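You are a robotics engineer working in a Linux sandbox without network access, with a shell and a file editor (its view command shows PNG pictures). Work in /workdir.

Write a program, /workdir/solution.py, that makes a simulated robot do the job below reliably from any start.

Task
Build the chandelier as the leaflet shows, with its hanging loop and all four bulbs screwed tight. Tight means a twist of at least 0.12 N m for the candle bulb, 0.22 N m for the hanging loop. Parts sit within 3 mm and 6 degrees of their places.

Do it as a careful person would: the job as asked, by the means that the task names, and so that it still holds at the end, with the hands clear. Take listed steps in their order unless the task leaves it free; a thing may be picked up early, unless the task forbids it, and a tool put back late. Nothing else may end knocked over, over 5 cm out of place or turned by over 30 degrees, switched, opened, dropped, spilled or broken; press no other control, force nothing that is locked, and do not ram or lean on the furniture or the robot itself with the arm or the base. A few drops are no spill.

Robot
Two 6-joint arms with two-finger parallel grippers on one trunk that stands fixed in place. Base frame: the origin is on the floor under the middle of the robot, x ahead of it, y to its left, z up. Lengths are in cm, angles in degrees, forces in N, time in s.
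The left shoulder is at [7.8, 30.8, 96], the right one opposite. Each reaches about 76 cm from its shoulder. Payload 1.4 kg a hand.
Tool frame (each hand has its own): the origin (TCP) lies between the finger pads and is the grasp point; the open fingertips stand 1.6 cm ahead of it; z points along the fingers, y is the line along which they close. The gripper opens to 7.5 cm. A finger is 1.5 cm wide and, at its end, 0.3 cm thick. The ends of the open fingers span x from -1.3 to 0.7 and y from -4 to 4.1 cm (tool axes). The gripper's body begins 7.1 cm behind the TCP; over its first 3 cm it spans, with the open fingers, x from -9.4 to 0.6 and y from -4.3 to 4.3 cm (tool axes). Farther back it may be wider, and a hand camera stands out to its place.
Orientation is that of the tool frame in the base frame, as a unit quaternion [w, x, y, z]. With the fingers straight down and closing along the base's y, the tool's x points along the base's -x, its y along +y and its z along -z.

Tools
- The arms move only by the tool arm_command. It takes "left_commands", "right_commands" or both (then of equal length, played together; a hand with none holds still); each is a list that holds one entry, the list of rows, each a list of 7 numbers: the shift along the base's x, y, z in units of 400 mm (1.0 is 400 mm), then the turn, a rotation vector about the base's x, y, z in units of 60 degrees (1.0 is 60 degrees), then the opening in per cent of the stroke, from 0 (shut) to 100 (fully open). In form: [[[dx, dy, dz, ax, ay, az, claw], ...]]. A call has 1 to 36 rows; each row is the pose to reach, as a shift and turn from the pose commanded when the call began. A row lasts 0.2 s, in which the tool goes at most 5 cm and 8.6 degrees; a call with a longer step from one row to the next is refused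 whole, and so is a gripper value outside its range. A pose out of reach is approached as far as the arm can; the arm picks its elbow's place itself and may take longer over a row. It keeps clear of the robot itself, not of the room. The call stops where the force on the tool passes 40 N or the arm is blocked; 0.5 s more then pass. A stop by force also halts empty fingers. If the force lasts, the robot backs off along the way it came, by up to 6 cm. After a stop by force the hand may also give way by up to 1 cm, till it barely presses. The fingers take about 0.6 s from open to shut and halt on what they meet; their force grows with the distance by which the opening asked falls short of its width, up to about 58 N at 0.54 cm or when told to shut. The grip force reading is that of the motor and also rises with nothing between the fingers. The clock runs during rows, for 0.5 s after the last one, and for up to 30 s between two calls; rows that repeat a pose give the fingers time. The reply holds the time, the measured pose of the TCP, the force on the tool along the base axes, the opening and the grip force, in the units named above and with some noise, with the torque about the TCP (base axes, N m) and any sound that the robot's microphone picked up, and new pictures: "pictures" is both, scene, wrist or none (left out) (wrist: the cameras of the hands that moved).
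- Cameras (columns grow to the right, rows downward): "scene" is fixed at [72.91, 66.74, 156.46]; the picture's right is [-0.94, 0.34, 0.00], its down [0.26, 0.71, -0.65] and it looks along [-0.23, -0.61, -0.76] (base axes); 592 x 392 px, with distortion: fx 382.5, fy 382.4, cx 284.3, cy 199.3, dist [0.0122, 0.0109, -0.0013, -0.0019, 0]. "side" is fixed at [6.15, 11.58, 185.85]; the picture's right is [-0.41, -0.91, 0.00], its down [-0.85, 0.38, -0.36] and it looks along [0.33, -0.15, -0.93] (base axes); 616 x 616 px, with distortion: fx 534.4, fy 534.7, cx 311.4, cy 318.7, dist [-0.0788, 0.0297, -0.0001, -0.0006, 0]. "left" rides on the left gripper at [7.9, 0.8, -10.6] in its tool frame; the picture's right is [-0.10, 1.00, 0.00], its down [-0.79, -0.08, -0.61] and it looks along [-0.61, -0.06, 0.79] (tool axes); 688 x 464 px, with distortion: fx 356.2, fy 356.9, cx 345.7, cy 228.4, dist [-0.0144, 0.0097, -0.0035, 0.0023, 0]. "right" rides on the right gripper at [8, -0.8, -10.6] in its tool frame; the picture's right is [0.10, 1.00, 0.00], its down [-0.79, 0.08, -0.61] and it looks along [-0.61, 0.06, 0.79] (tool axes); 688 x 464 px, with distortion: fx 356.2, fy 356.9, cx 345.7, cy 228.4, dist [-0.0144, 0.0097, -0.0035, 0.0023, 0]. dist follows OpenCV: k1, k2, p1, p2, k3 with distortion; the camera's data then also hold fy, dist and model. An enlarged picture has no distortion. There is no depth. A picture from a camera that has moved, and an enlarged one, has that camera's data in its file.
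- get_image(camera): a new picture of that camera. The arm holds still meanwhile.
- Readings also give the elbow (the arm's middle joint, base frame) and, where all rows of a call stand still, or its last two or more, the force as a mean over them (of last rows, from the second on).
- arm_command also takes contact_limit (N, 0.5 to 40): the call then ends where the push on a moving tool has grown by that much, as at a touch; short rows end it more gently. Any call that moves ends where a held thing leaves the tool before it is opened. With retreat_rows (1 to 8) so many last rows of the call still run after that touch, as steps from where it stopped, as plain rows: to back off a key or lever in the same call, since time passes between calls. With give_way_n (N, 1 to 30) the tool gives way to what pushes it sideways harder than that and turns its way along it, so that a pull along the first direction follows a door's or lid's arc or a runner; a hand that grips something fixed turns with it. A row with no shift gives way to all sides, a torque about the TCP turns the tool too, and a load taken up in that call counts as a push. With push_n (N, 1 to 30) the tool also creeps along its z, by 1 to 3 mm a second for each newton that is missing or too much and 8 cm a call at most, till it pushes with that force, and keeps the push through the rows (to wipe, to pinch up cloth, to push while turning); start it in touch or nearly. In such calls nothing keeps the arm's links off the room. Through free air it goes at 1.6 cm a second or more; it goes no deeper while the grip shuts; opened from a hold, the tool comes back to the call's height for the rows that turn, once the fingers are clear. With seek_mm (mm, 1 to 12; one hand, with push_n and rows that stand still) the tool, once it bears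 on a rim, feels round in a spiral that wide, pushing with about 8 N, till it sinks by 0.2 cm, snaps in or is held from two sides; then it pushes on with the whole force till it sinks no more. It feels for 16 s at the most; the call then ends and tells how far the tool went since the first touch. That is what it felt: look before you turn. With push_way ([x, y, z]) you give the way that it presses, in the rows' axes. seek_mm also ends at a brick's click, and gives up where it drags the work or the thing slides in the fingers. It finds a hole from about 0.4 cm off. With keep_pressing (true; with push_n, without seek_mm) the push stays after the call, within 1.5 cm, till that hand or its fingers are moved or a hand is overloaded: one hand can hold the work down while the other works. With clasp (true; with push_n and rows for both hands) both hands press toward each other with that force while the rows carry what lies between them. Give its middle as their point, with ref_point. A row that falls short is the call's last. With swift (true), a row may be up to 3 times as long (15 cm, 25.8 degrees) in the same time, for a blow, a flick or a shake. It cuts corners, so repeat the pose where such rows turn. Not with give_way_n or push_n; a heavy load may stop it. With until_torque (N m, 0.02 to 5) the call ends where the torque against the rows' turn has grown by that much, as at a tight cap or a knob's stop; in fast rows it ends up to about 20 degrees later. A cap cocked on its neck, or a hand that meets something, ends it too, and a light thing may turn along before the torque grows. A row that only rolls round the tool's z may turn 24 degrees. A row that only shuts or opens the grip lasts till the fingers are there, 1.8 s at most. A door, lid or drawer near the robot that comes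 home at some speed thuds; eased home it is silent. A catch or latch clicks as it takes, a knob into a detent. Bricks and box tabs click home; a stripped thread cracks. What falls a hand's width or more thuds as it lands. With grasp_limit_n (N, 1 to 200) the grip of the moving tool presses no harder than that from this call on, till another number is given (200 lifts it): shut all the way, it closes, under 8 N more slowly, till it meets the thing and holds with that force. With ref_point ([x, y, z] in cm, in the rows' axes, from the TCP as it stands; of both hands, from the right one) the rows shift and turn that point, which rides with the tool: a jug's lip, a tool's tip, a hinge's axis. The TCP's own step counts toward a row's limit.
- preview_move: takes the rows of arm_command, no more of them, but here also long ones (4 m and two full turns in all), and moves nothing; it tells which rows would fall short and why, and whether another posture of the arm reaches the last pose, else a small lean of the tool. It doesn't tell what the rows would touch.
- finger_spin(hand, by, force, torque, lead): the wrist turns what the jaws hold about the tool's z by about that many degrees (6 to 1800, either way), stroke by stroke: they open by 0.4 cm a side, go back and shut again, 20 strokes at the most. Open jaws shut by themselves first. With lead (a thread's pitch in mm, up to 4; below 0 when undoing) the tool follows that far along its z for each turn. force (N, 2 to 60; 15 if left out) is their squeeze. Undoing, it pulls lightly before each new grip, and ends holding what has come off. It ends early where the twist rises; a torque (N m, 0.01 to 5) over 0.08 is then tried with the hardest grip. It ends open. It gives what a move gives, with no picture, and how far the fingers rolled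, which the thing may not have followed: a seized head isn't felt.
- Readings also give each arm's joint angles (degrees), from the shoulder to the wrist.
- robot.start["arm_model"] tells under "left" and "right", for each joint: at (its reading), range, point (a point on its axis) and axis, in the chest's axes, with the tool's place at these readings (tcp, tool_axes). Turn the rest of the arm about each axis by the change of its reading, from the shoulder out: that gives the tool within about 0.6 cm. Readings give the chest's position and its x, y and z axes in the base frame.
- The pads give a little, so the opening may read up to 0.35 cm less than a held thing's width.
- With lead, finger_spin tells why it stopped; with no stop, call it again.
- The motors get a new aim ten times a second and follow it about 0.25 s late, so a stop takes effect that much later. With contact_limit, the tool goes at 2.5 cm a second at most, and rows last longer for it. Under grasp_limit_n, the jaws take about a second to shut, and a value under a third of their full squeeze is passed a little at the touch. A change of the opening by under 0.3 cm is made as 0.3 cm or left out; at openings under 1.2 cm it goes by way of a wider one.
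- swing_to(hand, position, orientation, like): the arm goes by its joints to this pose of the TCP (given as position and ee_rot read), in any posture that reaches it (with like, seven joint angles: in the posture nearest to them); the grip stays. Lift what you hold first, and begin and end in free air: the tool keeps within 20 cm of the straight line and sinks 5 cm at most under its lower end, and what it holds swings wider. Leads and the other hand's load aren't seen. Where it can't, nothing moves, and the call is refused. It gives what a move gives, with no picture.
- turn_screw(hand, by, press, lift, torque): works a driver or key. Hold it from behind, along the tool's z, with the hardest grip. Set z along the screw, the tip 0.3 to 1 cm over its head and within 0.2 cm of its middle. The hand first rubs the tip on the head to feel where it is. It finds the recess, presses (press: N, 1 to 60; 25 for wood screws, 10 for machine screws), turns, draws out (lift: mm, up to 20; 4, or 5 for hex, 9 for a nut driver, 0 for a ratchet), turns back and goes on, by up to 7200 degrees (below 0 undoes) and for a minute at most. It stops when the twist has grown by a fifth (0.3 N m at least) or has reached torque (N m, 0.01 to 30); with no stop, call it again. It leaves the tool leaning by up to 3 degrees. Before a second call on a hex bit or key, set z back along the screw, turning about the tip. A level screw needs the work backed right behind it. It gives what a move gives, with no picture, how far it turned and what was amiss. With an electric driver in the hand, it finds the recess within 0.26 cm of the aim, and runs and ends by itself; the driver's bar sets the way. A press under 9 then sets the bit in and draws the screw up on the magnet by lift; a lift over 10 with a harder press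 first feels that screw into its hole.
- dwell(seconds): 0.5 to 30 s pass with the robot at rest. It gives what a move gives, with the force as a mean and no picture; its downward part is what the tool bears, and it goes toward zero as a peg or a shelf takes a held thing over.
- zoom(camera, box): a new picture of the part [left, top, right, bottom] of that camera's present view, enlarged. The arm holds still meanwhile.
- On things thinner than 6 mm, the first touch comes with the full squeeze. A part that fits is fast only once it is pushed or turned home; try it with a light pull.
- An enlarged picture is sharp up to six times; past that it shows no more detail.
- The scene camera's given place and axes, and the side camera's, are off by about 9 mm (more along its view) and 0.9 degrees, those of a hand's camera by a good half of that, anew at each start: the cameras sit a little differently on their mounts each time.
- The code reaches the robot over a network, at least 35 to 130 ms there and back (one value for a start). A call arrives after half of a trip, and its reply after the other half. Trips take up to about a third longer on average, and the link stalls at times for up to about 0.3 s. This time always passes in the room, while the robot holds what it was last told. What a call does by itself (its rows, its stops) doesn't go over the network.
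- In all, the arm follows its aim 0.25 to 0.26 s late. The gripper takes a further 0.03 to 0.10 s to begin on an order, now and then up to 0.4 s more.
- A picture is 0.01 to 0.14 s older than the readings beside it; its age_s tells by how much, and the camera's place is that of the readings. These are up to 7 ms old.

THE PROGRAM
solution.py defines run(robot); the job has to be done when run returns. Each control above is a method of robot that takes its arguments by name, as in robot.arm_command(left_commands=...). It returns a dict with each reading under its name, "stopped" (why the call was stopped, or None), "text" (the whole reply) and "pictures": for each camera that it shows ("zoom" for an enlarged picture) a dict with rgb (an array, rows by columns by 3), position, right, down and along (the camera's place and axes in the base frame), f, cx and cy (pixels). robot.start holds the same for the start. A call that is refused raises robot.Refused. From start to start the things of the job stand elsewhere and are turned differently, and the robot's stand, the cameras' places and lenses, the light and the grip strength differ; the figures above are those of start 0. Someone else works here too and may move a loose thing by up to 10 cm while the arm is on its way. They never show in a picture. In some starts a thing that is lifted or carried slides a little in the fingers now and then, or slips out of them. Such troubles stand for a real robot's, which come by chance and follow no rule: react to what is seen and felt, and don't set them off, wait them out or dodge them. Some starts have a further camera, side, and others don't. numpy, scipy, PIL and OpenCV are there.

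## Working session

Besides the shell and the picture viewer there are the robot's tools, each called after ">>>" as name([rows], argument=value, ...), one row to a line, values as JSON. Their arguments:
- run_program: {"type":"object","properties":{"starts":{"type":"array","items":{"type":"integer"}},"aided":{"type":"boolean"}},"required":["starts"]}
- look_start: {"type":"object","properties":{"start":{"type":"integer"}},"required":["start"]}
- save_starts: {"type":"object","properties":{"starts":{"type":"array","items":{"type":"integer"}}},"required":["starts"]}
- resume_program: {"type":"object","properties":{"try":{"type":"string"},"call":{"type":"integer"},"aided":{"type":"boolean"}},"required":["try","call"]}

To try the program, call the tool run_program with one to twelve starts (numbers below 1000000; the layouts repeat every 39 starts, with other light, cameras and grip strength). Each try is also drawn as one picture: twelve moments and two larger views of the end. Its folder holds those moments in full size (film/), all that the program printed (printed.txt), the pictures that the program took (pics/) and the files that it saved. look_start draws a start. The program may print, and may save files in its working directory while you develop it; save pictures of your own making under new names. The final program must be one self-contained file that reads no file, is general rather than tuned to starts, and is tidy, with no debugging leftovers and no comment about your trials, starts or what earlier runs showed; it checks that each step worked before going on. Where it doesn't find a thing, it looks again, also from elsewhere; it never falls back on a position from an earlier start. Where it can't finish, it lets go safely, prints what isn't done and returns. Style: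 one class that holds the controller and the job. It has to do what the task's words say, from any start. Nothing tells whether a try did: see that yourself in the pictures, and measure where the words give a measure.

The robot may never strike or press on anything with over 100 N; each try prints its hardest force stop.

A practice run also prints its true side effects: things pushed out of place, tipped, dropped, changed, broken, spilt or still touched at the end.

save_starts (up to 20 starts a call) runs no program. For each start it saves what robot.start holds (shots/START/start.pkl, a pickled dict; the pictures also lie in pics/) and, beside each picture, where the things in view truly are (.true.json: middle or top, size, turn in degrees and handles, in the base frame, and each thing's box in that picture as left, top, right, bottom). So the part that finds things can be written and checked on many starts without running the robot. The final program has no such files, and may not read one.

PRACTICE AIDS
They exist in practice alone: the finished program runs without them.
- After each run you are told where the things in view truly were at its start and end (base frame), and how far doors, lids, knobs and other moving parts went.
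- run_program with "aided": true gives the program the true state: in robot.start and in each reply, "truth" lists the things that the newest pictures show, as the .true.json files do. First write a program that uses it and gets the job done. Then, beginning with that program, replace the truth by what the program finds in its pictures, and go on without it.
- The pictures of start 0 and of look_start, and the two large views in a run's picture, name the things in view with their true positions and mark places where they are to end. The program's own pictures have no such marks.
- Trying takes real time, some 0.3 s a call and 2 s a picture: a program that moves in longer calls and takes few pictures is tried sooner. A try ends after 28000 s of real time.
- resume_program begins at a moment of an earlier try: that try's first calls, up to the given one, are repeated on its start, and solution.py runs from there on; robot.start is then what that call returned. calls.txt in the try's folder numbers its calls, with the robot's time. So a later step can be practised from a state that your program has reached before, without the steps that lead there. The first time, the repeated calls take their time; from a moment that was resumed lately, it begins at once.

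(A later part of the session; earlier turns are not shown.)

```bash
cd /workdir; cat src/h_control.py src/i_look.py
```

```text
# ---------------------------------------------------------------- the job

SURVEY = np.array([(9, 13, 99, 52, 51, 105), (-8, 26, 89, 74, 36, 70), (-23, 29, 73, 77, 51, 99), (-21, 29, 65, 71, 78, 109),
                   (21, 41, 40, 77, 101, 107), (26, 34, 63, 52, 92, -80), (32, -2, 122, 53, 141, -85),
                   (74, 0, 116, 79, 129, -74), (8, -24, 131, 58, 130, -103), (-21, 12, 85, 67, 112, -50)], float)
MARGIN, FLIGHT, HOVER = 2.4, 8.5, 2.0
TIPPING = 7.0
# A sweep into a seat at four moments: the share of the tipping, the way ahead and the depth (cm), and the push (N).
SWEEP = ((1.0, 1.0, 0.0, 0.0), (-0.2, 0.1, 0.05, 0.0), (0.2, 0.3, 0.6, 0.7), (0.3, 1.8, 1.0, 0.0))
NO_FORCE = np.zeros(3)


class Setback(Exception):
    """A step has not worked and has to be planned anew."""


class Builder:
    """Controls the two arms and builds the chandelier with them."""

    def __init__(self, robot):
        self.robot, self.state = robot, dict(robot.start)
        self.random = np.random.default_rng(0)
        self.arms = {hand: Record(errors=ERROR_MEAN.copy(), aimed=self.read(hand), sides=np.zeros(6), play=0.0,
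                                  opening=self.state[hand + "_opening"], item=None, held=None, source=None,
                                  parked=False, clear=0.0, trunk=trunk_for(hand),
                                  lens=view_of(robot.start["pictures"][hand]))
                     for hand in SIDE}
        self.table = Record(near=0.0, right=-56.0, left=56.0, top=TABLE + 14)
        self.things, self.hub, self.site, self.steps = [], None, None, leaflet_steps()
        self.setbacks, self.seats_in_doubt = 0, False

    # ------------------------------------------------------------ moving

    def call(self, control, **arguments):
        reply = getattr(self.robot, control)(**arguments)
        self.state.update({name: value for name, value in reply.items() if name != "pictures"})
        return reply

    def read(self, hand):
        w, x, y, z = self.state[hand + "_ee_rot"]
        return pose(self.state[hand + "_position"], Rotation.from_quat([x, y, z, w]).as_matrix())

    def joints(self, hand):
        return joints_for(hand, self.read(hand))

    def tool(self, hand):
        return true_tool(hand, self.joints(hand), self.arms[hand].errors, self.arms[hand].play)

    def send(self, hand, tools, **options):
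        """Command a list of poses, one a row. Returns why the arm was stopped, if it was."""
        arm = self.arms[hand]
        arm.parked = False
        for first in range(0, len(tools), 36):
            part = tools[first:first + 36]
            rows = [[*(gap(tool, arm.aimed) / ([40] * 3 + [60] * 3)).tolist(), 100 * float(arm.opening) / STROKE] for tool in part]
            stopped = self.call("arm_command", **{hand + "_commands": [rows]}, **options)["stopped"]
            arm.aimed = self.read(hand) if stopped or "seek_mm" in options else part[-1]
            if arm.item:
                arm.item.frame = self.tool(hand) @ arm.held
            if stopped:
                return stopped
        return None

    def follow(self, hand, path, force=None, stride=4.7, hold=0, **options):
        """Take the joints along a path, in free air or with the held thing's tip exerting a force (N)."""
        arm, path = self.arms[hand], np.array(path)
        start = last = self.joints(hand)
        sides = []
        for joints in path:
            moving = np.abs(joints - last) > 0.04
            arm.sides, last = np.where(moving, np.sign(joints - last), arm.sides), np.where(moving, joints, last)
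            sides.append(arm.sides)
        loads = [(np.zeros(3), NO_FORCE if force is None else force)]
        if arm.item:
            sort = arm.item.kind
            loads = [(carry(arm.held, sort.tip), loads[0][1]), (carry(arm.held, sort.shape.middle), sort.weight * Z)]
        tools = [arm.aimed]
        for tool in links(hand, joint_commands(hand, path, np.array(sides), loads))[3]:
            step = gap(tool, tools[-1])
            count = int(max(length(step[:3]) / stride, length(step[3:]) / 8.3)) + 1
            tools += [nudge(tools[-1], step * (k + 1) / count) for k in range(count)]
        stopped = self.send(hand, tools[1:] + tools[-1:] * hold, **options)
        slews = np.r_[start[0], path[:-2, 0] if not stopped else (), self.joints(hand)[0]]
        for change in np.diff(slews):
            arm.play = float(np.clip(arm.play + change / arm.errors[14], -1, 1))
        if stopped and not options:
            raise Setback(f"the {hand} arm was stopped: {stopped}")
        if force is None:
            miss = gap(self.read(hand), links(hand, path[-1])[3])
            arm.aimed = nudge(arm.aimed, 0.35 * miss / max(1, length(miss[:3])))
        return stopped

    def readings(self, hand, tools):
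        """Joint readings for true tool poses that are passed in this order."""
        arm = self.arms[hand]
        change = readings_for(hand, tools[-1], arm.errors, arm.play)[0] - self.joints(hand)[0]
        return readings_for(hand, tools, arm.errors, np.sign(change) if abs(change) > 0.1 else arm.play)

    def glide(self, hand, goal, pace=1.5, **how):
        """Move the tool straight to a pose, by the pace (cm) a row."""
        start = self.tool(hand)
        step = gap(goal, start)
        count = int(max(length(step[:3]) / pace, length(step[3:]) / 6)) + 1
        path = self.readings(hand, np.array([nudge(start, step * (k + 1) / count) for k in range(count)]))
        if joint_room(path).min() < min(-1.5, joint_room(self.joints(hand)) - 0.5):
            raise Setback(f"the {hand} arm cannot reach its aim")
        return self.follow(hand, path, **how)

    def rise(self, hand, height):
        """Lift the tool straight by the height, or as far as the arm reaches."""
        tools = np.array([raised(self.tool(hand), lift) for lift in np.linspace(height, 0, 12)[:-1]])
        reachable = joint_room(readings_for(hand, tools, self.arms[hand].errors)) > 0
        if reachable.any():
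            self.glide(hand, tools[reachable.argmax()])

    def draw_back(self, hand):
        """Rise again to the height from which the hand has come down."""
        height = self.arms[hand].clear - self.tool(hand)[2, 3]
        if height > 0.6:
            self.rise(hand, height)

    def grip(self, hand, opening, squeeze=200):
        self.arms[hand].opening = min(opening, STROKE)
        self.send(hand, [self.arms[hand].aimed], grasp_limit_n=squeeze)
        return self.state[hand + "_opening"]

    def travel(self, hand, goal, opening=None):
        """Take an arm round everything to a pose or posture, with the other arm at rest."""
        arm = self.arms[hand]
        if goal is not PARK:
            self.park(OTHER[hand])
        start = self.joints(hand)
        goal = goal if np.ndim(goal) == 1 else self.readings(hand, goal[None])[0]
        now = self.state[hand + "_opening"]
        opening = arm.opening if opening is None else min(opening, STROKE)
        balls = [hand_balls(now)] + ([hand_balls(opening)[:-len(BODY_BALLS)]] if abs(opening - now) > 0.5 and not arm.item else [])
        if arm.item:
            skin = carry(arm.held, arm.item.shape.skin)
            balls[1:] = [np.c_[skin, np.full(len(skin), 0.2)]]
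        balls, obstacles, ends = np.vstack(balls), self.others(arm.item), np.array([start, goal])
        at_ends, places = self.rooms(hand, ends, balls, obstacles), links(hand, ends)[3][:, :3, 3]
        margins = np.r_[FLIGHT, np.full(at_ends.shape[1] - 1, MARGIN)]

        def free(joints, care):
            """The room that is needed grows with the distance from either end, and a load stays over the table."""
            tcp = links(hand, joints)[3][:, :3, 3]
            away = np.linalg.norm(tcp[:, None] - places, axis=2)[..., None]
            needed = np.minimum(at_ends, 0.7 * at_ends) - 0.1 + margins * care ** 2 * away / 20
            over_table = tcp[:, 0] > min(self.table.near + 5, places[:, 0].min() - 3) if arm.item else True
            return (self.rooms(hand, joints, balls, obstacles) > np.minimum(needed.min(1), care * margins)).all(1) & over_table

        for care in (1.0, 0.7, 0.4):
            way = find_way(hand, start, goal, functools.partial(free, care=care), self.random)
            if way:
                break
        else:
            raise Setback(f"there is no free way for the {hand} arm")
        path = np.vstack([joint_steps(hand, one, other, 1.0) for one, other in zip([start] + way, way)])
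        chosen = [0]
        while chosen[-1] < len(path) - 1:
            chosen.append(min(chosen[-1] + int(np.clip(min(chosen[-1] + 2, len(path) - chosen[-1]) / 2, 1, 4)), len(path) - 1))
        arm.opening, arm.clear = opening, 0.0
        self.follow(hand, path[chosen])
        arm.clear = self.tool(hand)[2, 3]

    def park(self, hand):
        if not self.arms[hand].parked:
            self.travel(hand, PARK)
            self.arms[hand].parked = True
    # ------------------------------------------------------------ looking

    def look(self, hand, at=None, half=5.0):
        """A view by a hand's camera: the whole picture, or an enlarged one that spans half (cm) round a point."""
        arm = self.arms[hand]
        if at is None:
            picture = self.call("get_image", camera=hand)["pictures"][hand]
        else:
            lens = arm.lens
            lens.frame = camera_pose(hand, self.joints(hand), arm.errors, arm.play)
            pixel, depth = project(lens, at)
            span = lens.size * min(half * lens.f / depth / lens.size[1], 0.5)
            pixel = np.clip(pixel, span, lens.size - span)
            picture = self.call("zoom", camera=hand, box=[round(v) for v in np.r_[pixel - span, pixel + span]])["pictures"]["zoom"]
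        view = view_of(picture)
        view.hand, view.play, view.opening = hand, arm.play, self.state[hand + "_opening"]
        view.joints, view.mount = joints_for(hand, view.frame @ inverse(MOUNT[hand])), nudge(MOUNT[hand], arm.errors[15:])
        view.frame = camera_pose(hand, view.joints, arm.errors, arm.play)
        block_view(view, self.things)
        return view

    def look_at(self, point, distance=30.0, hands=SIDE):
        """Take a camera to some place from which it sees a point from about this distance, and look."""
        choices = []
        for hand in hands:
            axes = aim(self.random.uniform(-180, 180, 300), self.random.uniform(-25, 55, 300))
            rays = axes @ unit([-0.31, 0, 0.95]) * distance * self.random.uniform(0.8, 1.3, (300, 1))
            tools = poses(point - rays - axes @ MOUNT[hand][:3, 3], axes)
            costs = self.stand_costs(hand, tools, [0], self.arms[hand].opening, self.things, 2.0)
            costs += 6 * np.abs(unit(rays)[:, 2] + 0.88) + self.random.uniform(0, 1, 300) + self.arms[hand].parked
            choices.append((costs.min(), hand, tools[costs.argmin()]))
        cost, hand, tool = min(choices, key=lambda choice: choice[0])
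        if np.isinf(cost):
            return None
        self.travel(hand, tool)
        return self.look(hand)

    def missing(self, sorts=AT_START):
        """The kinds of which not all are known."""
        return [sort for sort in sorts if sum(item.kind is sort for item in self.things) < sort.count]

    def search(self, views, sorts, least, centres=None, fallen=False):
        """Add the missing things of these kinds that the views show."""
        wanted = [(sort, rest) for sort in self.missing(sorts) for rest in sort.rests + sort.fallen * fallen]
        if centres is None:
            centres = list(itertools.product(np.arange(22, 80, TILE), np.arange(-64, 70, TILE)))
        for item in discover(views, self.things, wanted, centres, least) if wanted else ():
            if self.missing([item.kind]):
                self.things.append(item)

    def comb(self, sorts, near, fallen=False):
        """Look all over the table, beginning near a point, till no thing of these kinds is missing."""
        xs = np.arange(self.table.near + 9, 75, 18)
        spots = [np.array([x, y, TABLE]) for x in xs for y in np.linspace(self.table.right + 10, self.table.left - 10, 6)]
        views = []
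        for spot in [np.r_[near[:2], TABLE]] * 2 + sorted(spots, key=lambda spot: length(spot - near)):
            view = self.look_at(spot) if self.missing(sorts) else None
            if view:
                views = views[-1:] + [view]
                self.search([view], sorts, 0.48, fallen=fallen)
                self.search(views, sorts, 0.4, [spot], fallen)
        return not self.missing(sorts)

    def survey(self):
        """Look over the table with both hands: this finds the things and tells the errors of the arms."""
        views, errors = [], {hand: arm.errors for hand, arm in self.arms.items()}
        covariance = {hand: np.diag(ERROR_SPREAD ** 2) for hand in SIDE}
        for hand, posture in itertools.product(SIDE, SURVEY):
            self.travel(hand, posture, 0.0)
            view = self.look(hand)
            slopes = camera_slopes(view, errors[hand])[1]
            register(view, self.things, slopes @ covariance[hand] @ slopes.T + np.diag((3 * SLACK) ** 2))
            views.append(view)
            for stage in range(2):
                trace(view, self.things, 7)
                covariance = adjust(views, self.things, errors)
                rate(views, self.things)
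                self.things = [item for item in self.things if item.rating > 0.33]
                if not stage:
                    self.search([view], AT_START, 0.48)
            view.maps.clear()
            self.arms[hand].errors = errors[hand]
        for play in (5, 0):
            for view in views:
                trace(view, self.things, play)
            adjust(views, self.things, errors)
            for item in self.things if play else ():
                polish(views_of(views, item), item)
        for hand in SIDE:
            self.arms[hand].errors = errors[hand]
        rate(views, self.things)
        self.things = [item for item in self.things if item.rating > 0.33]
        self.search(views, AT_START, 0.36)
        self.things += find_leaflet(views, self.things)
        for view in views:
            block_view(view, self.things)
        self.table = table_bounds(views)
        self.comb(AT_START, np.array([40.0, 0.0, TABLE]))
        for full in [item for item in self.things if item.kind is FULL_RACK]:
            rack = thing(RACK, full.frame)
            self.things = [item for item in self.things if item is not full] + [rack]
            self.things += [thing(ARM, rack.frame @ place, rack) for place in RACK_PLACES]
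        self.hub = next((item for item in self.things if item.kind is HUB), None)
        return True

    def forget(self, item):
        self.things = [other for other in self.things if other is not item]

    def sight_loose(self, hand, item):
        """Look at a loose thing from where the hand is and bring its place up to date. Returns whether it is there."""
        view, before = self.look(hand), item.frame
        share = outline(view, item.shape, before, item).share
        polish([view], item, (1.0, 1.0, 0.1, 0.3, 0.3, 10.0), play=1.0)
        if item.rating > 0.4 and item.sightings > min(0.25, 0.6 * share):
            return True
        item.frame = before
        self.forget(item)
        centres = [middle_of(item)[:2] + TILE * np.array(tile) for tile in itertools.product((-0.5, 0.5), repeat=2)]
        self.search([view], [item.kind], 0.42, centres, True)
        self.comb([item.kind], middle_of(item), True)
        return False

    def sight_held(self, hand, views):
        """Measure in some views how the hand holds its thing. Returns whether they show it."""
        arm = self.arms[hand]
        grip = np.array(arm.item.kind.grips[0][0], float)
        pivot = carry(arm.held, grip)
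        inner = [Record(**{**vars(view), "frame": view.mount}) for view in views]
        for view in inner:
            block_view(view, [])
        for angles, play in (((0, -7, 7), 0.6), ((-40, -28, -16, 0, 16, 28, 40), 1.5)):
            starts = [pose(pivot, turn(Y * angle)) @ pose(-pivot) @ arm.held for angle in angles]
            held, rating, _ = best_fit(inner, arm.item.shape, starts, IN_HAND, pivot=grip, play=play)
            if rating > 0.3:
                arm.held, arm.item.frame = held, self.tool(hand) @ held
                return True
        return False

    def group(self, base=None):
        """A base with all that sits on it; for the hub, the whole chandelier."""
        base = base or self.hub
        return [base] + [item for item in self.things if item.seat and (base is self.hub or self.base_of(item.seat) is base)]

    def base_of(self, place):
        return place.base.part if place.base else self.hub

    def sight_base(self, views, base, point, turns=(0,), play=0.8):
        """Measure in some views where the hub or an arm stands, most closely near a point.

        Returns its pose as these views have it, or None if they show that it is not there."""
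        group, back = self.group(base), inverse(base.frame)
        whole = union(*[moved(item.shape, back @ item.frame) for item in group])
        for view in views:
            block_view(view, [item for item in self.things if not any(item is member for member in group)])
        frame, pivot, share = base.frame, carry(back, point), outline(views[0], whole, base.frame).share
        if share > 0.12:
            starts = [spun(frame, point, angle) for angle in turns]
            frame, rating, _ = best_fit(views, whole, starts, (0.6, 0.6, 0.15, 0.3, 0.3, 2.0), COARSE[2:] + FINE[3:],
                                        pivot=pivot, play=play * (share > 0.25))
            if rating < 0.33:
                return None
            level = pose(np.r_[carry(frame, pivot)[:2], point[2]], turn(Z * heading(frame[:3, 0]))) @ pose(-pivot)
            for item in group:
                item.frame = level @ back @ item.frame
        for view in views:
            block_view(view, self.things)
        return fit(views, base.shape, frame, (0.06, 0.06, 0.04, 0.05, 0.05, 0.3), FINE[3:], base, pivot)

    def find_chandelier(self):
        """Look for the chandelier where it has got to, and then for each of its arms."""
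        for play in (3.0, 6.0, 11.0, 11.0):
            view = self.look_at(self.hub.frame[:3, 3] + 4 * Z, 34)
            if view and self.sight_base([view], self.hub, self.hub.frame[:3, 3], np.arange(-45, 45, 5), play) is not None:
                for place in (place for place in self.steps[0] if place.part):
                    self.sight_base([view], place.part, middle_of(place.part))
                return
        raise Setback("the chandelier is not where it stood")

    def height_of(self, view, item):
        """How far above its seat a view shows a part; None if it does not show it there."""
        place, base = item.seat, self.base_of(item.seat)
        item.seat = None
        frame = self.sight_base([view], base, middle_of(item))
        item.seat = place
        if frame is None:
            return None
        seated = pose((frame @ place.frame)[:3, 3], item.frame[:3, :3])
        starts = [raised(seated, lift) for lift in np.arange(0, min(place.mouth, 5.0), 0.5)]
        spread = (0.06, 0.06, 0.5, 1.0, 1.0, 2.0 if place.kind is ARM else 15.0)
        found, rating, share = best_fit([view], item.shape, starts, spread, FINE, item, pivot=np.zeros(3))
        if rating < 0.3 or share < 0.15:
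            return None
        axes = turn(Z * heading(found[:3, 0]))
        item.frame = pose(self.seat_pose(place)[:3, 3] + found[:3, 3] - seated[:3, 3], axes)
        return found[2, 3] - seated[2, 3]

    def inspect(self, item, expected=0.0):
        """How far above its seat a part is. Unless the first look shows what is expected, more are taken."""
        heights = []
        for attempt in range(4):
            hand = min(SIDE, key=lambda hand: self.arms[hand].parked)
            view = self.look_at(middle_of(item), 24) if attempt else self.look(hand)
            height = self.height_of(view, item) if view else None
            heights += [] if height is None else [height]
            if len(heights) > 1 or heights and abs(heights[0] - expected) < 0.2:
                return min(heights, key=lambda height: abs(height - expected))
            if attempt == 1 and not heights:
                self.find_chandelier()
        return heights[0] if heights else None
```

```bash
cd /workdir; cat src/j_plan.py
```

```text
    # ------------------------------------------------------------ planning

    def rooms(self, hand, joints, tool_balls, obstacles):
        """For each posture, the room that the arm has to the table's top, to its ends and to each obstacle."""
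        arm, table = self.arms[hand], self.table
        centres, radii = arm_balls(hand, joints, arm.errors, tool_balls)
        ends = np.minimum(centres[..., 1] - table.right, table.left - centres[..., 1]) + 1.5
        return np.c_[(centres[..., 2] - table.top - radii).min(1), (ends - radii).min(1),
                     clearances(centres, radii, [arm.trunk, *obstacles])]

    def stand_costs(self, hand, tools, lifts, opening, obstacles, least=0.3, costs=0.0):
        """What it costs the hand to be at each pose, at each of the lifts above it: infinite where it cannot."""
        costs = np.broadcast_to(costs, tools.shape[:-2]).astype(float).ravel()
        flat, balls = tools.reshape(-1, 4, 4), hand_balls(min(opening, STROKE))
        postures = np.zeros((len(lifts), len(flat), 6))
        for lift, joints in zip(lifts, postures):
            some = np.isfinite(costs)
            joints[some] = readings_for(hand, raised(flat[some], lift), self.arms[hand].errors)
            room = joint_room(joints[some])
            costs[some] += np.where(room > 2, 3 * np.exp(-np.abs(room) / 7) / len(lifts), np.inf)
        for joints in postures:
            some = np.isfinite(costs)
            if some.any():
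                rooms = self.rooms(hand, joints[some], balls, obstacles) - least
                rooms[:, 0] += 0.2
                crowding = np.exp(-np.abs(rooms) / 0.6) @ np.r_[1.0, np.full(rooms.shape[1] - 1, 3.0)]
                costs[some] += np.where(rooms.min(1) > 0, crowding, np.inf)
        return costs.reshape(tools.shape[:-2])

    def pick_costs(self, hand, item, frames, obstacles):
        """For a thing at each of these poses: the cost of each grasp, and the opening that it takes."""
        grasps = grasps_of(item.kind)
        tools = frames[..., None, None, None, :, :] @ grasps.tools
        steep = np.where(tools[..., 2, 2] < -0.5, grasps.costs, np.inf)
        costs, openings = np.full(steep.shape, np.inf), np.zeros(steep.shape)
        for extra, least, penalty in ((2.4, 0.3, 0.0), (1.1, 0.3, 1.0), (0.6, -0.15, 8.0)):
            open_to = np.where(costs > penalty + 1.5, steep + penalty, np.inf)
            if penalty < 2 or costs.min() > penalty:
                these = self.stand_costs(hand, tools, (0, hover_over(item)), grasps.width + extra, obstacles, least, open_to)
                costs, openings = np.minimum(costs, these), np.where(these < costs, grasps.width + extra, openings)
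        return costs, openings

    def ease(self, item, obstacles):
        """The cost of the best grasp of a thing by either hand."""
        return min(self.pick_costs(hand, item, item.frame, obstacles)[0].min() for hand in SIDE)

    def seat_costs(self, hand, place, frame, obstacles):
        """For a seat at this pose and each grasp: the cost, the drop, and the yaw by which the part is turned there."""
        grasps = grasps_of(place.kind)
        tools, opening = frame @ grasps.tools, grasps.width + 1.2
        sensible = np.isfinite(grasps.costs).any(-1, keepdims=True) & (np.abs(TILTS[:, None]) <= 90)
        above = self.stand_costs(hand, tools, [place.mouth + HOVER], opening, obstacles, costs=np.where(sensible, 0, np.inf))
        costs = np.array([self.stand_costs(hand, tools, [drop], opening, obstacles, costs=above) + 0.25 * drop
                          for drop in place.drops])
        costs, drops = costs.min(0), np.array(place.drops)[costs.argmin(0)]
        if place.kind is ARM:
            return costs, drops, np.zeros(costs.shape)
        best = np.broadcast_to(costs.argmin(-1)[..., None], costs.shape)
        return np.take_along_axis(costs, best, -1), np.take_along_axis(drops, best, -1), YAWS[best] - YAWS

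    def others(self, item):
        return [other for other in self.things if other is not item]

    def seat_pose(self, place, site=None):
        """Where a seat is, or would be with the hub at a site."""
        if site is None:
            return self.base_of(place).frame @ place.frame
        return (site @ place.base.frame if place.base else site) @ place.frame

    def built(self, site, sort=None):
        """The chandelier at a site as it stands when the turn of this kind has come."""
        steps = itertools.takewhile(lambda step: step[0].kind is not sort, self.steps)
        return [thing(HUB, site)] + [thing(place.kind, self.seat_pose(place, site)) for step in steps for place in step]

    def choose(self, places):
        """The best way to bring a loose part to one of these empty seats, such that the others stay possible."""
        sort = places[0].kind
        loose = [item for item in self.things if item.kind is sort and not item.seat]
        plans = [[Record(cost=np.inf, item=item, seat=place) for place in places] for item in loose]
        for hand in SIDE:
            picks = [self.pick_costs(hand, item, item.frame, self.others(item)) for item in loose]
            fixed = [item for item in self.things if item.kind is not sort or item.seat]
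            for column, place in enumerate(places if any(np.isfinite(pick[0]).any() for pick in picks) else ()):
                costs, drops, yaws = self.seat_costs(hand, place, self.seat_pose(place), fixed)
                for row, (pick, openings) in enumerate(picks):
                    total = pick + costs + 0.3 * self.arms[hand].parked
                    total += self.setbacks * (self.random.uniform(0, 1.5, len(YAWS)) + self.random.uniform())
                    best, plan = np.unravel_index(total.argmin(), total.shape), plans[row][column]
                    if total[best] < plan.cost:
                        vars(plan).update(cost=total[best], hand=hand, grasp=grasps_of(sort).tools[best],
                                          opening=openings[best], drop=drops[best], yaw=yaws[best])
        pairs = zip(*linear_sum_assignment([[min(plan.cost, 40) for plan in row] for row in plans]))
        return min((plans[row][column] for row, column in pairs), key=lambda plan: plan.cost)

    def choose_spot(self, item, places, site, reserved=()):
        """The best way to set a part down elsewhere, from where it can be brought to one of the seats."""
        sort, grasps = item.kind, grasps_of(item.kind)
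        later = [other for other in self.others(item) if other is not self.hub and not other.seat] + self.built(site, sort)
        around = later + self.group()
        fixed = [other for other in later if other.kind is not sort]
        picks = {hand: self.pick_costs(hand, item, item.frame, self.others(item)) for hand in SIDE}
        usable = {hand: np.min([self.seat_costs(hand, place, self.seat_pose(place, site), fixed)[0] for place in places], 0)
                  for hand in SIDE}
        hands = [hand for hand in SIDE if np.isfinite(picks[hand][0]).any()]
        rest = min(sort.rests + sort.fallen, key=lambda rest: abs(rest[2, 2] - item.frame[2, 2]))
        turns = about(2, [0.0] if is_round(sort, rest) else YAWS)
        grid = np.mgrid[self.table.near + 7:62:2.0, self.table.right + 9:self.table.left - 9:2.0].reshape(2, -1).T
        grid = np.c_[grid, np.full(len(grid), TABLE)]
        size = np.linalg.norm(carry(rest, sort.shape.skin)[:, :2], axis=1).max()
        room = clearances(grid[:, None] + 2 * Z, np.array([size]), [*around, *reserved, *self.built(site)]).min(1)
        reach = {hand: np.linalg.norm(grid - foot(hand) * (1, 1, 0) - TABLE * Z, axis=1) for hand in SIDE}
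        worth = np.where(room > 1.2, 4 * np.exp(-np.abs(room) / 2), np.inf) + np.linalg.norm(grid - middle_of(item), axis=1) / 40
        for some in (hands, [hand for hand in SIDE if np.isfinite(usable[hand]).any()]):
            worth += np.min([((reach[hand] - 38) / 14) ** 4 for hand in some] or [np.inf], 0)
        best = Record(cost=np.inf)
        for count in range(24):
            spot = worth.argmin()
            if np.isinf(worth[spot]) or best.cost < 6 + count / 2 and count > 3:
                break
            frames = poses(grid[spot], turns) @ rest
            there = {hand: self.pick_costs(hand, item, frames, around)[0] for hand in SIDE}
            onward = np.min([(there[hand] + usable[hand]).reshape(len(frames), -1).min(1) for hand in SIDE], 0)
            for hand in hands:
                put = there[hand] if sort.period else there[hand].min(-1, keepdims=True)
                total = picks[hand][0] + put + np.minimum(onward, 30)[:, None, None, None] + worth[spot]
                index = np.unravel_index(total.argmin(), total.shape)
                if total[index] < best.cost:
                    spin = 0 if sort.period else YAWS[there[hand][index[:3]].argmin()] - YAWS[index[3]]
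                    best = Record(cost=total[index], item=item, hand=hand, grasp=grasps.tools[index[1:]],
                                  opening=picks[hand][1][index[1:]], holder=None,
                                  goal=frames[index[0]] @ pose(axes=turn(Z * spin)))
            worth[np.linalg.norm(grid - grid[spot], axis=1) < 5] = np.inf
        return best

    def choose_strokes(self, sort, frame, obstacles):
        """The hand and tilt that turn a standing part about its axis best, and the yaws that the strokes may take."""
        (point, ahead, width), best = sort.grips[0], Record(cost=np.inf)
        yaws, opening = np.arange(0, 360, 5.0), 2 * np.abs(sort.shape.skin[:, :2]).max() + 1.6
        tilts = np.array([0.0, -8, 8, -16, 16, -25, 25, -35, 35])
        axes = aim(yaws, tilts[:, None])
        tools = poses(carry(frame, point) - ahead * axes[..., 2], axes)
        for hand in SIDE:
            low = self.stand_costs(hand, tools, [0], opening, obstacles, 0.5)
            entries = self.stand_costs(hand, tools, [4.5], opening, obstacles, costs=low)
            for tilt, costs, entry in zip(tilts, low, entries):
                order = np.roll(np.arange(len(yaws)), -np.isinf(costs).argmax())
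                for possible, run in itertools.groupby(order, lambda k: np.isfinite(costs[k])):
                    run = list(run)
                    cost = 100 / len(run) + abs(tilt) / 10 + 0.2 * entry[run].min() + 0.3 * self.arms[hand].parked
                    if possible and len(run) > 8 and cost < best.cost:
                        best = Record(cost=cost, hand=hand, tilt=tilt, opening=opening, low=yaws[run[0]],
                                      high=yaws[run[0]] + 5 * (len(run) - 1), entry=yaws[run[0]] + 5 * entry[run].argmin())
        return best

    def choose_slide(self, site):
        """The best way to slide the hub to a site, and the poses that it passes."""
        hub, best = self.hub, Record(cost=np.inf)
        fixed = [item for item in self.others(hub) if item.kind is ARM or not item.kind.grips]
        step = gap(site, hub.frame)
        for hand in SIDE:
            pick, openings = self.pick_costs(hand, hub, hub.frame, self.others(hub))
            for angle in wrap(step[5], 90) + np.array([-90, 0, 90]):
                frames = np.array([nudge(hub.frame, np.r_[step[:2], 0, 0, 0, angle] * share) for share in np.linspace(0, 1, 5)])
                total = pick + abs(angle) / 60
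                for frame in frames[1:]:
                    total = self.stand_costs(hand, frame @ grasps_of(HUB).tools, (0, 3), 3.4, fixed, 1.0, total)
                index = np.unravel_index(total.argmin(), total.shape)
                if total[index] < best.cost:
                    best = Record(cost=total[index], item=hub, hand=hand, grasp=grasps_of(HUB).tools[index],
                                  opening=openings[index], goal=frames[-1])
        return best

    def choose_site(self):
        """Where to build: clear of what is fixed, within easy reach, and with little to be moved for it."""
        hub, arms = self.hub, self.steps[0]
        x, y, yaw = np.mgrid[self.table.near + 9:52:1.5, -27:27.1:1.5, 0:90:15].reshape(3, -1)
        sites = np.vstack([hub.frame[None], poses(np.c_[x, y, np.full(len(x), TABLE)], about(2, yaw))])
        spokes = np.array([place.frame[:3, 0] for place in arms])
        balls = np.vstack([(0, 0, 2, 5.2), np.c_[8 * spokes + 4 * Z, [1.5] * 4], np.c_[12.6 * spokes + 3 * Z, [2.7] * 4]])
        centres = balls[:, :3] @ sites[:, :3, :3].transpose(0, 2, 1) + sites[:, None, :3, 3]
        way = sites[:, :3, 3] - hub.frame[:3, 3]
        lane = hub.frame[:3, 3] + 2 * Z + way[:, None] * np.linspace(0.1, 1, 8)[:, None]
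        around = self.others(hub)
        movable = np.array([bool(item.kind.grips) and item.kind is not ARM for item in around])
        room, lane_room = clearances(centres, balls[:, 3], around), clearances(lane, np.full(8, 5.2), around)
        lane_room[0] = FIELD_REACH
        tubes = centres[:, 5:, :2]
        reach = np.array([np.linalg.norm(tubes - foot(hand)[:2], axis=2) for hand in SIDE])
        rack = next(item for item in self.things if item.kind is ARM)
        rack_hand = int(rack.frame[1, 3] < 0)
        edge = tubes[..., 0].min(1) - self.table.near
        slack = np.r_[0.0, np.ones(len(x))]
        costs = ((np.maximum(reach.min(0) - 41, 0) / 4) ** 2).sum(1) + ((np.maximum(reach[rack_hand] - 48, 0) / 5) ** 2).sum(1)
        costs += (np.maximum(24 - tubes[..., 0], 0) ** 2).sum(1) / 12 + 3 * np.exp(-np.abs(room[:, ~movable].min(1)) / 1.5)
        costs += (np.minimum(room - 1.5, lane_room - 1.2)[:, movable] < 0).sum(1) + slack * (3 + np.linalg.norm(way, axis=1) / 20)
        costs[(edge < 1.3 + 1.5 * slack) | (room[:, ~movable].min(1) < 0.5 + slack) | (lane_room[:, ~movable].min(1) < 0.3)] = np.inf
        fixed = [item for item, loose in zip(around, movable) if not loose]
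        best = Record(cost=np.inf, start=None)
        for _ in range(12):
            index = costs.argmin()
            if costs[index] >= best.cost:
                break
            site, cost = sites[index], costs[index]
            costs[(np.linalg.norm(way - way[index], axis=1) < 2.5) & (np.abs(wrap(np.r_[1e3, yaw] - np.r_[1e3, yaw][index], 90)) < 16) & (slack == slack[index])] = np.inf
            built = self.built(site)
            for place in (place for step in self.steps for place in step if np.isfinite(cost)):
                frame = self.seat_pose(place, site)
                if place.kind is ARM:
                    seats = self.seat_costs(list(SIDE)[rack_hand], place, frame, fixed + built[:1])[0]
                    cost += 0.2 * (seats + grasps_of(ARM).costs).min()
                elif place.twist:
                    standing = [item for item in built + fixed if length(item.frame[:3, 3] - frame[:3, 3]) > 0.1]
                    cost += 0.2 * self.choose_strokes(place.kind, frame, standing).cost
            slide = self.choose_slide(site) if index and np.isfinite(cost) else None
            if cost < best.cost and (not slide or np.isfinite(slide.cost)):
                best = Record(cost=cost, frame=site, start=hub.frame, stays=not index)
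        return best
```

```bash
cd /workdir; cat src/k_skills.py src/l_job.py
```

```text
    # ------------------------------------------------------------ handling

    def close_on(self, plan):
        """Go to a thing, see that it is still there, and close the fingers on it."""
        hand, item, arm = plan.hand, plan.item, self.arms[plan.hand]
        before = item.frame
        self.travel(hand, raised(before @ plan.grasp, hover_over(item)), plan.opening)
        if not self.sight_loose(hand, item):
            raise Setback(f"the {item.kind.name} is not where it was")
        if is_round(item.kind, item.frame):
            item.frame = pose(item.frame[:3, 3], before[:3, :3])
        change = gap(item.frame @ plan.grasp, before @ plan.grasp)
        if length(change[:3]) > 1.2 or length(change[3:]) > 8:
            raise Setback(f"the {item.kind.name} has moved")
        goal = item.frame @ plan.grasp
        self.glide(hand, raised(goal, 1.5))
        self.glide(hand, goal, 0.5)
        if length(gap(self.tool(hand), goal)[:3]) > 0.25:
            self.glide(hand, goal, 0.5)
        if self.tool(hand)[2, 3] > goal[2, 3] + 0.6:
            raise Setback(f"the fingers do not get down beside the {item.kind.name}")
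        held = inverse(self.tool(hand)) @ item.frame
        if abs(self.grip(hand, 0.0, item.kind.squeeze) - grasps_of(item.kind).width + 0.1) > 0.45:
            self.grip(hand, plan.opening)
            raise Setback(f"the fingers have missed the {item.kind.name}")
        arm.item, arm.held = item, pose(-Y * carry(held, item.kind.grips[0][0])[1]) @ held

    def take(self, plan):
        """Pick a part up, and note how to put it back."""
        item = plan.item
        self.close_on(plan)
        self.arms[plan.hand].source = Record(**{**vars(plan), "goal": item.frame, "holder": item.holder})
        item.holder = None
        self.rise(plan.hand, hover_over(item) + 3.0 * (item.kind is ARM))

    def let_go(self, hand, opening=None):
        """Open the fingers a little and rise clear of the thing."""
        arm = self.arms[hand]
        item, arm.item = arm.item, None
        self.grip(hand, opening or grasps_of(item.kind).width + 1.2)
        self.rise(hand, hover_over(item))

    def set_down(self, plan):
        """Carry the held part to its goal on the table or in a holder."""
        hand, item = plan.hand, plan.item
        self.travel(hand, raised(plan.goal @ plan.grasp, 4.0))
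        self.sight_held(hand, [self.look(hand)])
        goal = self.tool_for(hand, plan.goal)
        self.glide(hand, raised(goal, 2.0 if plan.holder else 0.6))
        if plan.holder:
            self.rock_down(hand, plan.goal)
        else:
            self.glide(hand, raised(goal, -0.15), 0.25, force=-0.8 * Z)
        item.frame, item.holder = plan.goal, plan.holder
        try:
            self.let_go(hand, min(plan.opening, grasps_of(item.kind).width + 1.2))
        finally:
            item.frame = plan.goal
        self.sight_loose(hand, item)

    def tool_for(self, hand, frame):
        """The tool's pose that puts the held thing at a pose; a round one may be turned about its own axis."""
        arm = self.arms[hand]
        tool = frame @ inverse(arm.held)
        if arm.item.kind is ARM or arm.item.kind.period and not is_upright(frame):
            return tool
        now = self.tool(hand) @ arm.held
        return pose(frame[:3, 3], swing(now[:3, 2], frame[:3, 2]) @ now[:3, :3]) @ inverse(arm.held)

    def slide_hub(self, plan):
        """Slide the hub over the table with the hand taking about half of its weight."""
        hand, arm = plan.hand, self.arms[plan.hand]
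        self.close_on(plan)
        goal = plan.goal @ inverse(arm.held)
        pull = 6 * Z + 2 * unit(gap(goal, self.tool(hand))[:3] * (1, 1, 0))
        try:
            self.follow(hand, [self.joints(hand)], 6 * Z, 0.6)
            for _ in range(3):
                self.glide(hand, goal, 1.0, force=pull, stride=1.2)
                miss = gap(goal, self.tool(hand))[:3] * (1, 1, 0)
                if length(miss) < 0.7:
                    break
                pull = 6 * Z + pull * (1, 1, 0) * 0.6 + np.minimum(1.5 * length(miss), 3) * unit(miss)
        finally:
            arm.item = None
            self.hub.frame = pose(np.r_[self.hub.frame[:2, 3], TABLE], turn(Z * heading(self.hub.frame[:3, 0])))
            self.follow(hand, [self.joints(hand)], NO_FORCE, 0.6)
            self.grip(hand, 4.0)
        self.rise(hand, 6.0)
        self.find_chandelier()

    def aim_at(self, hand, place):
        """Look at the held part and its seat together. Returns the seat's pose as this hand sees it."""
        item, base = self.arms[hand].item, self.base_of(place)
        mouth = carry(raised(self.seat_pose(place), place.mouth), place.kind.tip)
        views = [self.look(hand), self.look(hand, (mouth + middle_of(item)) / 2, 6.5 if place.kind is ARM else 5.0)]
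        if not self.sight_held(hand, views):
            raise Setback(f"the {item.kind.name} does not sit in the hand as it should")
        frame = self.sight_base(views, base, mouth)
        if frame is None:
            self.seats_in_doubt = True
            raise Setback(f"the seat of the {item.kind.name} is not where it was")
        return pose((frame @ place.frame)[:3, 3], turn(Z * heading(frame[:3, 0])) @ place.frame[:3, :3])

    def tipped(self, hand, frame, lean, shift):
        """The tool's pose that puts the held part at a pose, leant about its tip by a vector (degrees) and shifted."""
        tip = carry(frame, self.arms[hand].item.kind.tip)
        return pose(tip + shift, turn(np.cross(Z, lean))) @ pose(-tip) @ self.tool_for(hand, frame)

    def tip_from(self, hand, frame):
        """How far the held part's tip is from where it would be with the part at a pose."""
        item = self.arms[hand].item
        return carry(item.frame, item.kind.tip) - carry(frame, item.kind.tip)

    def feel_in(self, hand, place, attempt):
        """Tip the held part, set it on the mouth of its seat short of the middle, and sweep it on while righting it.

        Its low edge dips in and so leads it to the middle. Returns the seat's pose if the part has sunk in."""
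        sort = place.kind
        mouth = raised(self.aim_at(hand, place), place.mouth)
        outward = unit((mouth[:3, 3] - foot(hand)) * (1, 1, 0))
        ways = about(2, np.arange(45, 360, 90)) @ mouth[:3, 0] if sort is ARM else about(2, np.arange(0, 360, 45)) @ outward
        leans = ways * (TIPPING if sort.peg else -TIPPING)
        tools = np.array([self.tipped(hand, mouth, lean, 0.5 * Z) for lean in leans])
        costs = self.stand_costs(hand, tools, [0], grasps_of(sort).width, self.others(self.arms[hand].item), -0.5)
        best = (costs + 3 * np.abs(ways @ outward) + attempt * self.random.uniform(0, 2, len(ways))).argmin()
        way, lean = ways[best], leans[best]
        self.glide(hand, self.tipped(hand, mouth, lean, Z - 0.25 * way), 0.6)
        mouth = raised(self.aim_at(hand, place), place.mouth)
        for _ in range(3):
            self.glide(hand, self.tipped(hand, mouth, lean, 0.5 * Z - 0.25 * way), 0.3)
            self.glide(hand, self.tipped(hand, mouth, lean, -0.2 * Z - 0.25 * way), 0.2, force=-1.2 * Z)
            touch = self.tip_from(hand, mouth)
            if abs(touch @ np.cross(Z, way)) < 0.15 and abs(touch @ way + 0.25) < 0.2:
                break
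        leant, ahead, depth, push = (np.interp(range(16), (0, 5, 12, 15), values) for values in SWEEP)
        tools = np.array([self.tipped(hand, mouth, a * lean, b * way - c * Z) for a, b, c in zip(leant, ahead, depth)])
        self.follow(hand, self.readings(hand, tools), push[:, None] * way - 1.2 * Z)
        end = self.tip_from(hand, mouth)
        if end[2] < max(touch[2] - 0.3, -0.45) and length(end[:2]) < 0.45:
            return pose(end * (1, 1, 0) - place.mouth * Z) @ mouth
        return None

    def rock_down(self, hand, frame):
        """Press the held part down to a pose, rocking it less and less so that it does not bind."""
        height = self.tip_from(hand, frame)[2]
        shares = np.linspace(1, 0, 20)
        leans = about(2, 1080 * shares) @ X * 2.0 * np.minimum(2 * shares, 1)[:, None]
        tools = [self.tipped(hand, frame, lean, height * max(2 * share - 1, 0) * Z) for lean, share in zip(leans, shares)]
        self.follow(hand, self.readings(hand, np.array(tools)), -2.5 * Z)

    def insert(self, plan):
        """Bring the held part to its seat and let it go there."""
        hand, place, item = plan.hand, plan.seat, plan.item
        turned = pose(axes=turn(Z * plan.yaw))
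        self.travel(hand, raised(self.seat_pose(place) @ turned @ plan.grasp, place.mouth + HOVER))
        for attempt in range(5):
            frame = self.feel_in(hand, place, attempt)
            if frame is not None:
                break
            self.draw_back(hand)
        else:
            raise Setback(f"the {place.kind.name} does not go onto its seat")
        goal = raised(frame, plan.drop)
        try:
            if not place.twist and place.kind is not ARM:
                self.glide(hand, self.tool_for(hand, goal), 0.8, force=-0.5 * Z)
            if self.tip_from(hand, goal)[2] > 0.4:
                self.rock_down(hand, goal)
            self.follow(hand, [self.joints(hand)], -0.5 * Z, 0.3)
        finally:
            axes = frame[:3, :3] if place.kind is ARM else turn(Z * heading(item.frame[:3, 0]))
            self.let_go(hand)
            item.frame = pose(self.seat_pose(place)[:3, 3] + plan.drop * bool(place.twist) * Z, axes)
            item.seat, place.part = place, item

    def twist(self, hand):
        """The torque (N m) with which the wrist's last joint is held back in a clockwise turn."""
        axes = self.read(hand)[:3, :3]
        force, torque = np.array(self.state[hand + "_force"]), np.array(self.state[hand + "_torque"])
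        return float((torque + np.cross(axes @ HAND / 100, force)) @ -axes[:, 2])

    def screw(self, item):
        """Turn a part that stands on its thread, stroke by stroke. Returns whether it has got tight."""
        place, (point, ahead, width) = item.seat, item.kind.grips[0]
        plan = self.choose_strokes(item.kind, item.frame, self.others(item))
        if np.isinf(plan.cost):
            raise Setback(f"no hand can turn the {item.kind.name}")
        hand, arm = plan.hand, self.arms[plan.hand]

        def tools(first, last, sink=0.0):
            yaws = np.linspace(first, last, int(abs(last - first) / 6.5) + 2)
            axes = aim(yaws, plan.tilt)
            places = carry(item.frame, point) - ahead * axes[..., 2] - np.linspace(0, sink, len(yaws))[:, None] * Z
            return readings_for(hand, poses(places, axes), arm.errors)

        yaw, turned, firm = plan.entry, 0.0, 0
        self.travel(hand, raised(true_tool(hand, tools(yaw, yaw)[0], arm.errors), 4.5), plan.opening)
        if self.height_of(self.look(hand), item) is None and self.setbacks < 2:
            raise Setback(f"the {item.kind.name} does not show on its thread")
        self.glide(hand, true_tool(hand, tools(yaw, yaw)[0], arm.errors), 0.8)
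        floor = self.seat_pose(place)[2, 3]
        for _ in range(40):
            start = plan.high
            if item.kind.period:
                askew = (start - heading(item.frame[:3, 0])) % 180
                start -= askew - 20 if 20 < askew < min(160, plan.high - plan.low - 20) else 0
            end = max(plan.low, start - 190) if item.kind.period else plan.low
            self.follow(hand, tools(yaw, start))
            sink = min((start - end) / 360 * PITCH, max(item.frame[2, 3] - floor, 0))
            try:
                if self.grip(hand, 0.0, 12 + 75 * place.twist) < width - 0.8:
                    raise Setback(f"the fingers have missed the {item.kind.name}")
                stopped = self.follow(hand, tools(start, end, sink), -12 * place.twist * Z, until_torque=0.05 + 1.2 * place.twist)
                twist = self.twist(hand) / np.cos(np.radians(plan.tilt))
                yaw = start - (start - heading(-self.tool(hand)[:3, 0] * (1, 1, 0)) + 20) % 360 + 20
                if stopped:
                    self.follow(hand, [self.joints(hand)], NO_FORCE)
            finally:
                self.grip(hand, plan.opening)
            item.frame = raised(spun(item.frame, item.frame[:3, 3], yaw - start), -sink * (start - yaw) / (start - end))
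            turned += start - yaw
            firm = firm + 1 + (twist > 0.12 + 1.5 * place.twist) if stopped and twist > 0.1 + place.twist else 0
            if firm > 1 or turned > 2000:
                break
        self.follow(hand, tools(yaw, plan.entry))
        self.rise(hand, 5.5)
        return firm > 1
    # ------------------------------------------------------------ the steps

    def set_aside(self, item, places, site, reserved=()):
        plan = self.choose_spot(item, places, site, reserved)
        if np.isinf(plan.cost):
            raise Setback(f"no hand can move the {item.kind.name}")
        self.take(plan)
        self.set_down(plan)

    def in_the_way(self, site, lane):
        """The loose parts that lie where the chandelier is to stand or pass, or that it would put out of reach."""
        whole, found = self.built(site), []
        for step in self.steps[1:]:
            then = self.built(site, step[0].kind)
            for item in (item for item in self.things if item.kind is step[0].kind):
                touches = max(overlap(item, other) for other in then + whole[:5] + lane) > -1.0
                if not touches and length(middle_of(item) - site[:3, 3]) < 28:
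                    rest = [other for other in self.others(item) if other is not self.hub and other.kind is not ARM]
                    touches = self.ease(item, rest + then) > self.ease(item, rest) + 3.5
                if touches:
                    found.append((item, step))
        return found

    def make_room(self):
        """One move toward a hub that stands at its site with nothing in the way. Returns whether all is ready."""
        if not self.comb([HUB, ARM], np.array([35.0, 0.0, TABLE])):
            raise Setback("the hub or an arm is not to be found")
        self.hub = next(item for item in self.things if item.kind is HUB)
        site = self.site = self.site if self.site and self.site.start is self.hub.frame else self.choose_site()
        if np.isinf(site.cost):
            raise Setback("there is no room to build the chandelier")
        count = 0 if site.stays else int(length(site.frame[:3, 3] - self.hub.frame[:3, 3]) / 2) + 2
        lane = [thing(HUB, pose(place)) for place in np.linspace(self.hub.frame[:3, 3], site.frame[:3, 3], count)[1:]]
        blocking = self.in_the_way(site.frame, lane)
        if blocking:
            costs = [self.ease(item, self.others(item)) + self.setbacks * self.random.uniform(0, 4) for item, _ in blocking]
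            self.set_aside(*blocking[int(np.argmin(costs))], site.frame, lane)
        elif not site.stays:
            self.slide_hub(self.choose_slide(site.frame))
        return site.stays and not blocking

    def mount(self, step):
        """One move toward a finished step: fetch a part and fit it, or see a fitted one home. Returns whether all is done."""
        sort = step[0].kind
        if self.seats_in_doubt:
            self.find_chandelier()
            self.seats_in_doubt = False
        if all(place.done or not place.part for place in step):
            if not any(item.kind is sort and not item.seat for item in self.things):
                if not self.comb([sort], self.hub.frame[:3, 3], True):
                    raise Setback(f"a {sort.name} is not to be found")
            plan = self.choose([place for place in step if not place.part])
            if np.isinf(plan.cost):
                self.set_aside(plan.item, [plan.seat], self.hub.frame)
                return False
            self.take(plan)
            self.insert(plan)
        self.finish(next(place for place in step if place.part and not place.done))
        return all(place.done for place in step)

    def finish(self, place):
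        """See that the part on a seat is there and home, and screw it tight if it has a thread."""
        item, name = place.part, place.kind.name
        height = self.inspect(item, item.frame[2, 3] - self.seat_pose(place)[2, 3])
        if height is None:
            self.forget(item)
            if self.comb([item.kind], middle_of(item), True):
                place.part = None
                raise Setback(f"the {name} has fallen off its seat")
            self.things.append(item)
        self.draw_back(min(SIDE, key=lambda hand: self.arms[hand].parked))
        place.tries += 1
        if place.twist:
            tight = self.screw(item)
            height = self.inspect(item)
            if not tight and (height or 0) > 0.5:
                item.seat = place.part = None
            if not tight or (height or 0) > 0.3 and place.tries < 2:
                raise Setback(f"the {name} is not tight on its seat")
        elif (height or 0) > 0.15 + 0.1 * place.tries and np.isfinite(self.ease(item, self.others(item))):
            item.seat = place.part = None
            raise Setback(f"the {name} has stuck above its place")
        place.done = True

    def recover(self):
        """Get the hands empty and clear: a held part goes back to where it was, and one that has fallen is looked for."""
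        for hand, arm in self.arms.items():
            item = arm.item
            if item and self.grip(hand, 0.0, item.kind.squeeze) < 0.4:
                arm.item = None
                self.forget(item)
            self.draw_back(hand)
            if arm.item:
                self.set_down(arm.source)
            elif item:
                self.comb([item.kind], middle_of(item), True)

    def persist(self, move, moves):
        """Repeat a move till it tells that its work is done, recovering from setbacks. Returns whether it has got there."""
        for _ in range(moves):
            try:
                self.recover()
                done, self.setbacks = move(), 0
                if done:
                    return True
            except Setback as trouble:
                print(f"Setback: {trouble}.")
                self.setbacks += 1
                if self.setbacks > 6:
                    break
        return False

    def leave(self):
        """Put down what is still held and take the hands away."""
        self.recover()
        for hand in SIDE:
            self.park(hand)
        return True

    def build(self):
        going = self.hub or self.persist(self.survey, 3)
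        going = going and (any(place.part for place in self.steps[0]) or self.persist(self.make_room, 24))
        for step in self.steps:
            going = going and (all(place.done for place in step) or self.persist(functools.partial(self.mount, step), 20))
        self.setbacks = 0
        self.persist(self.leave, 4)
        undone = [place.kind.name for step in self.steps for place in step if not place.done]
        print(f"Not fitted: {', '.join(undone)}." if undone else "The chandelier is built.")


def run(robot):
    Builder(robot).build()
```

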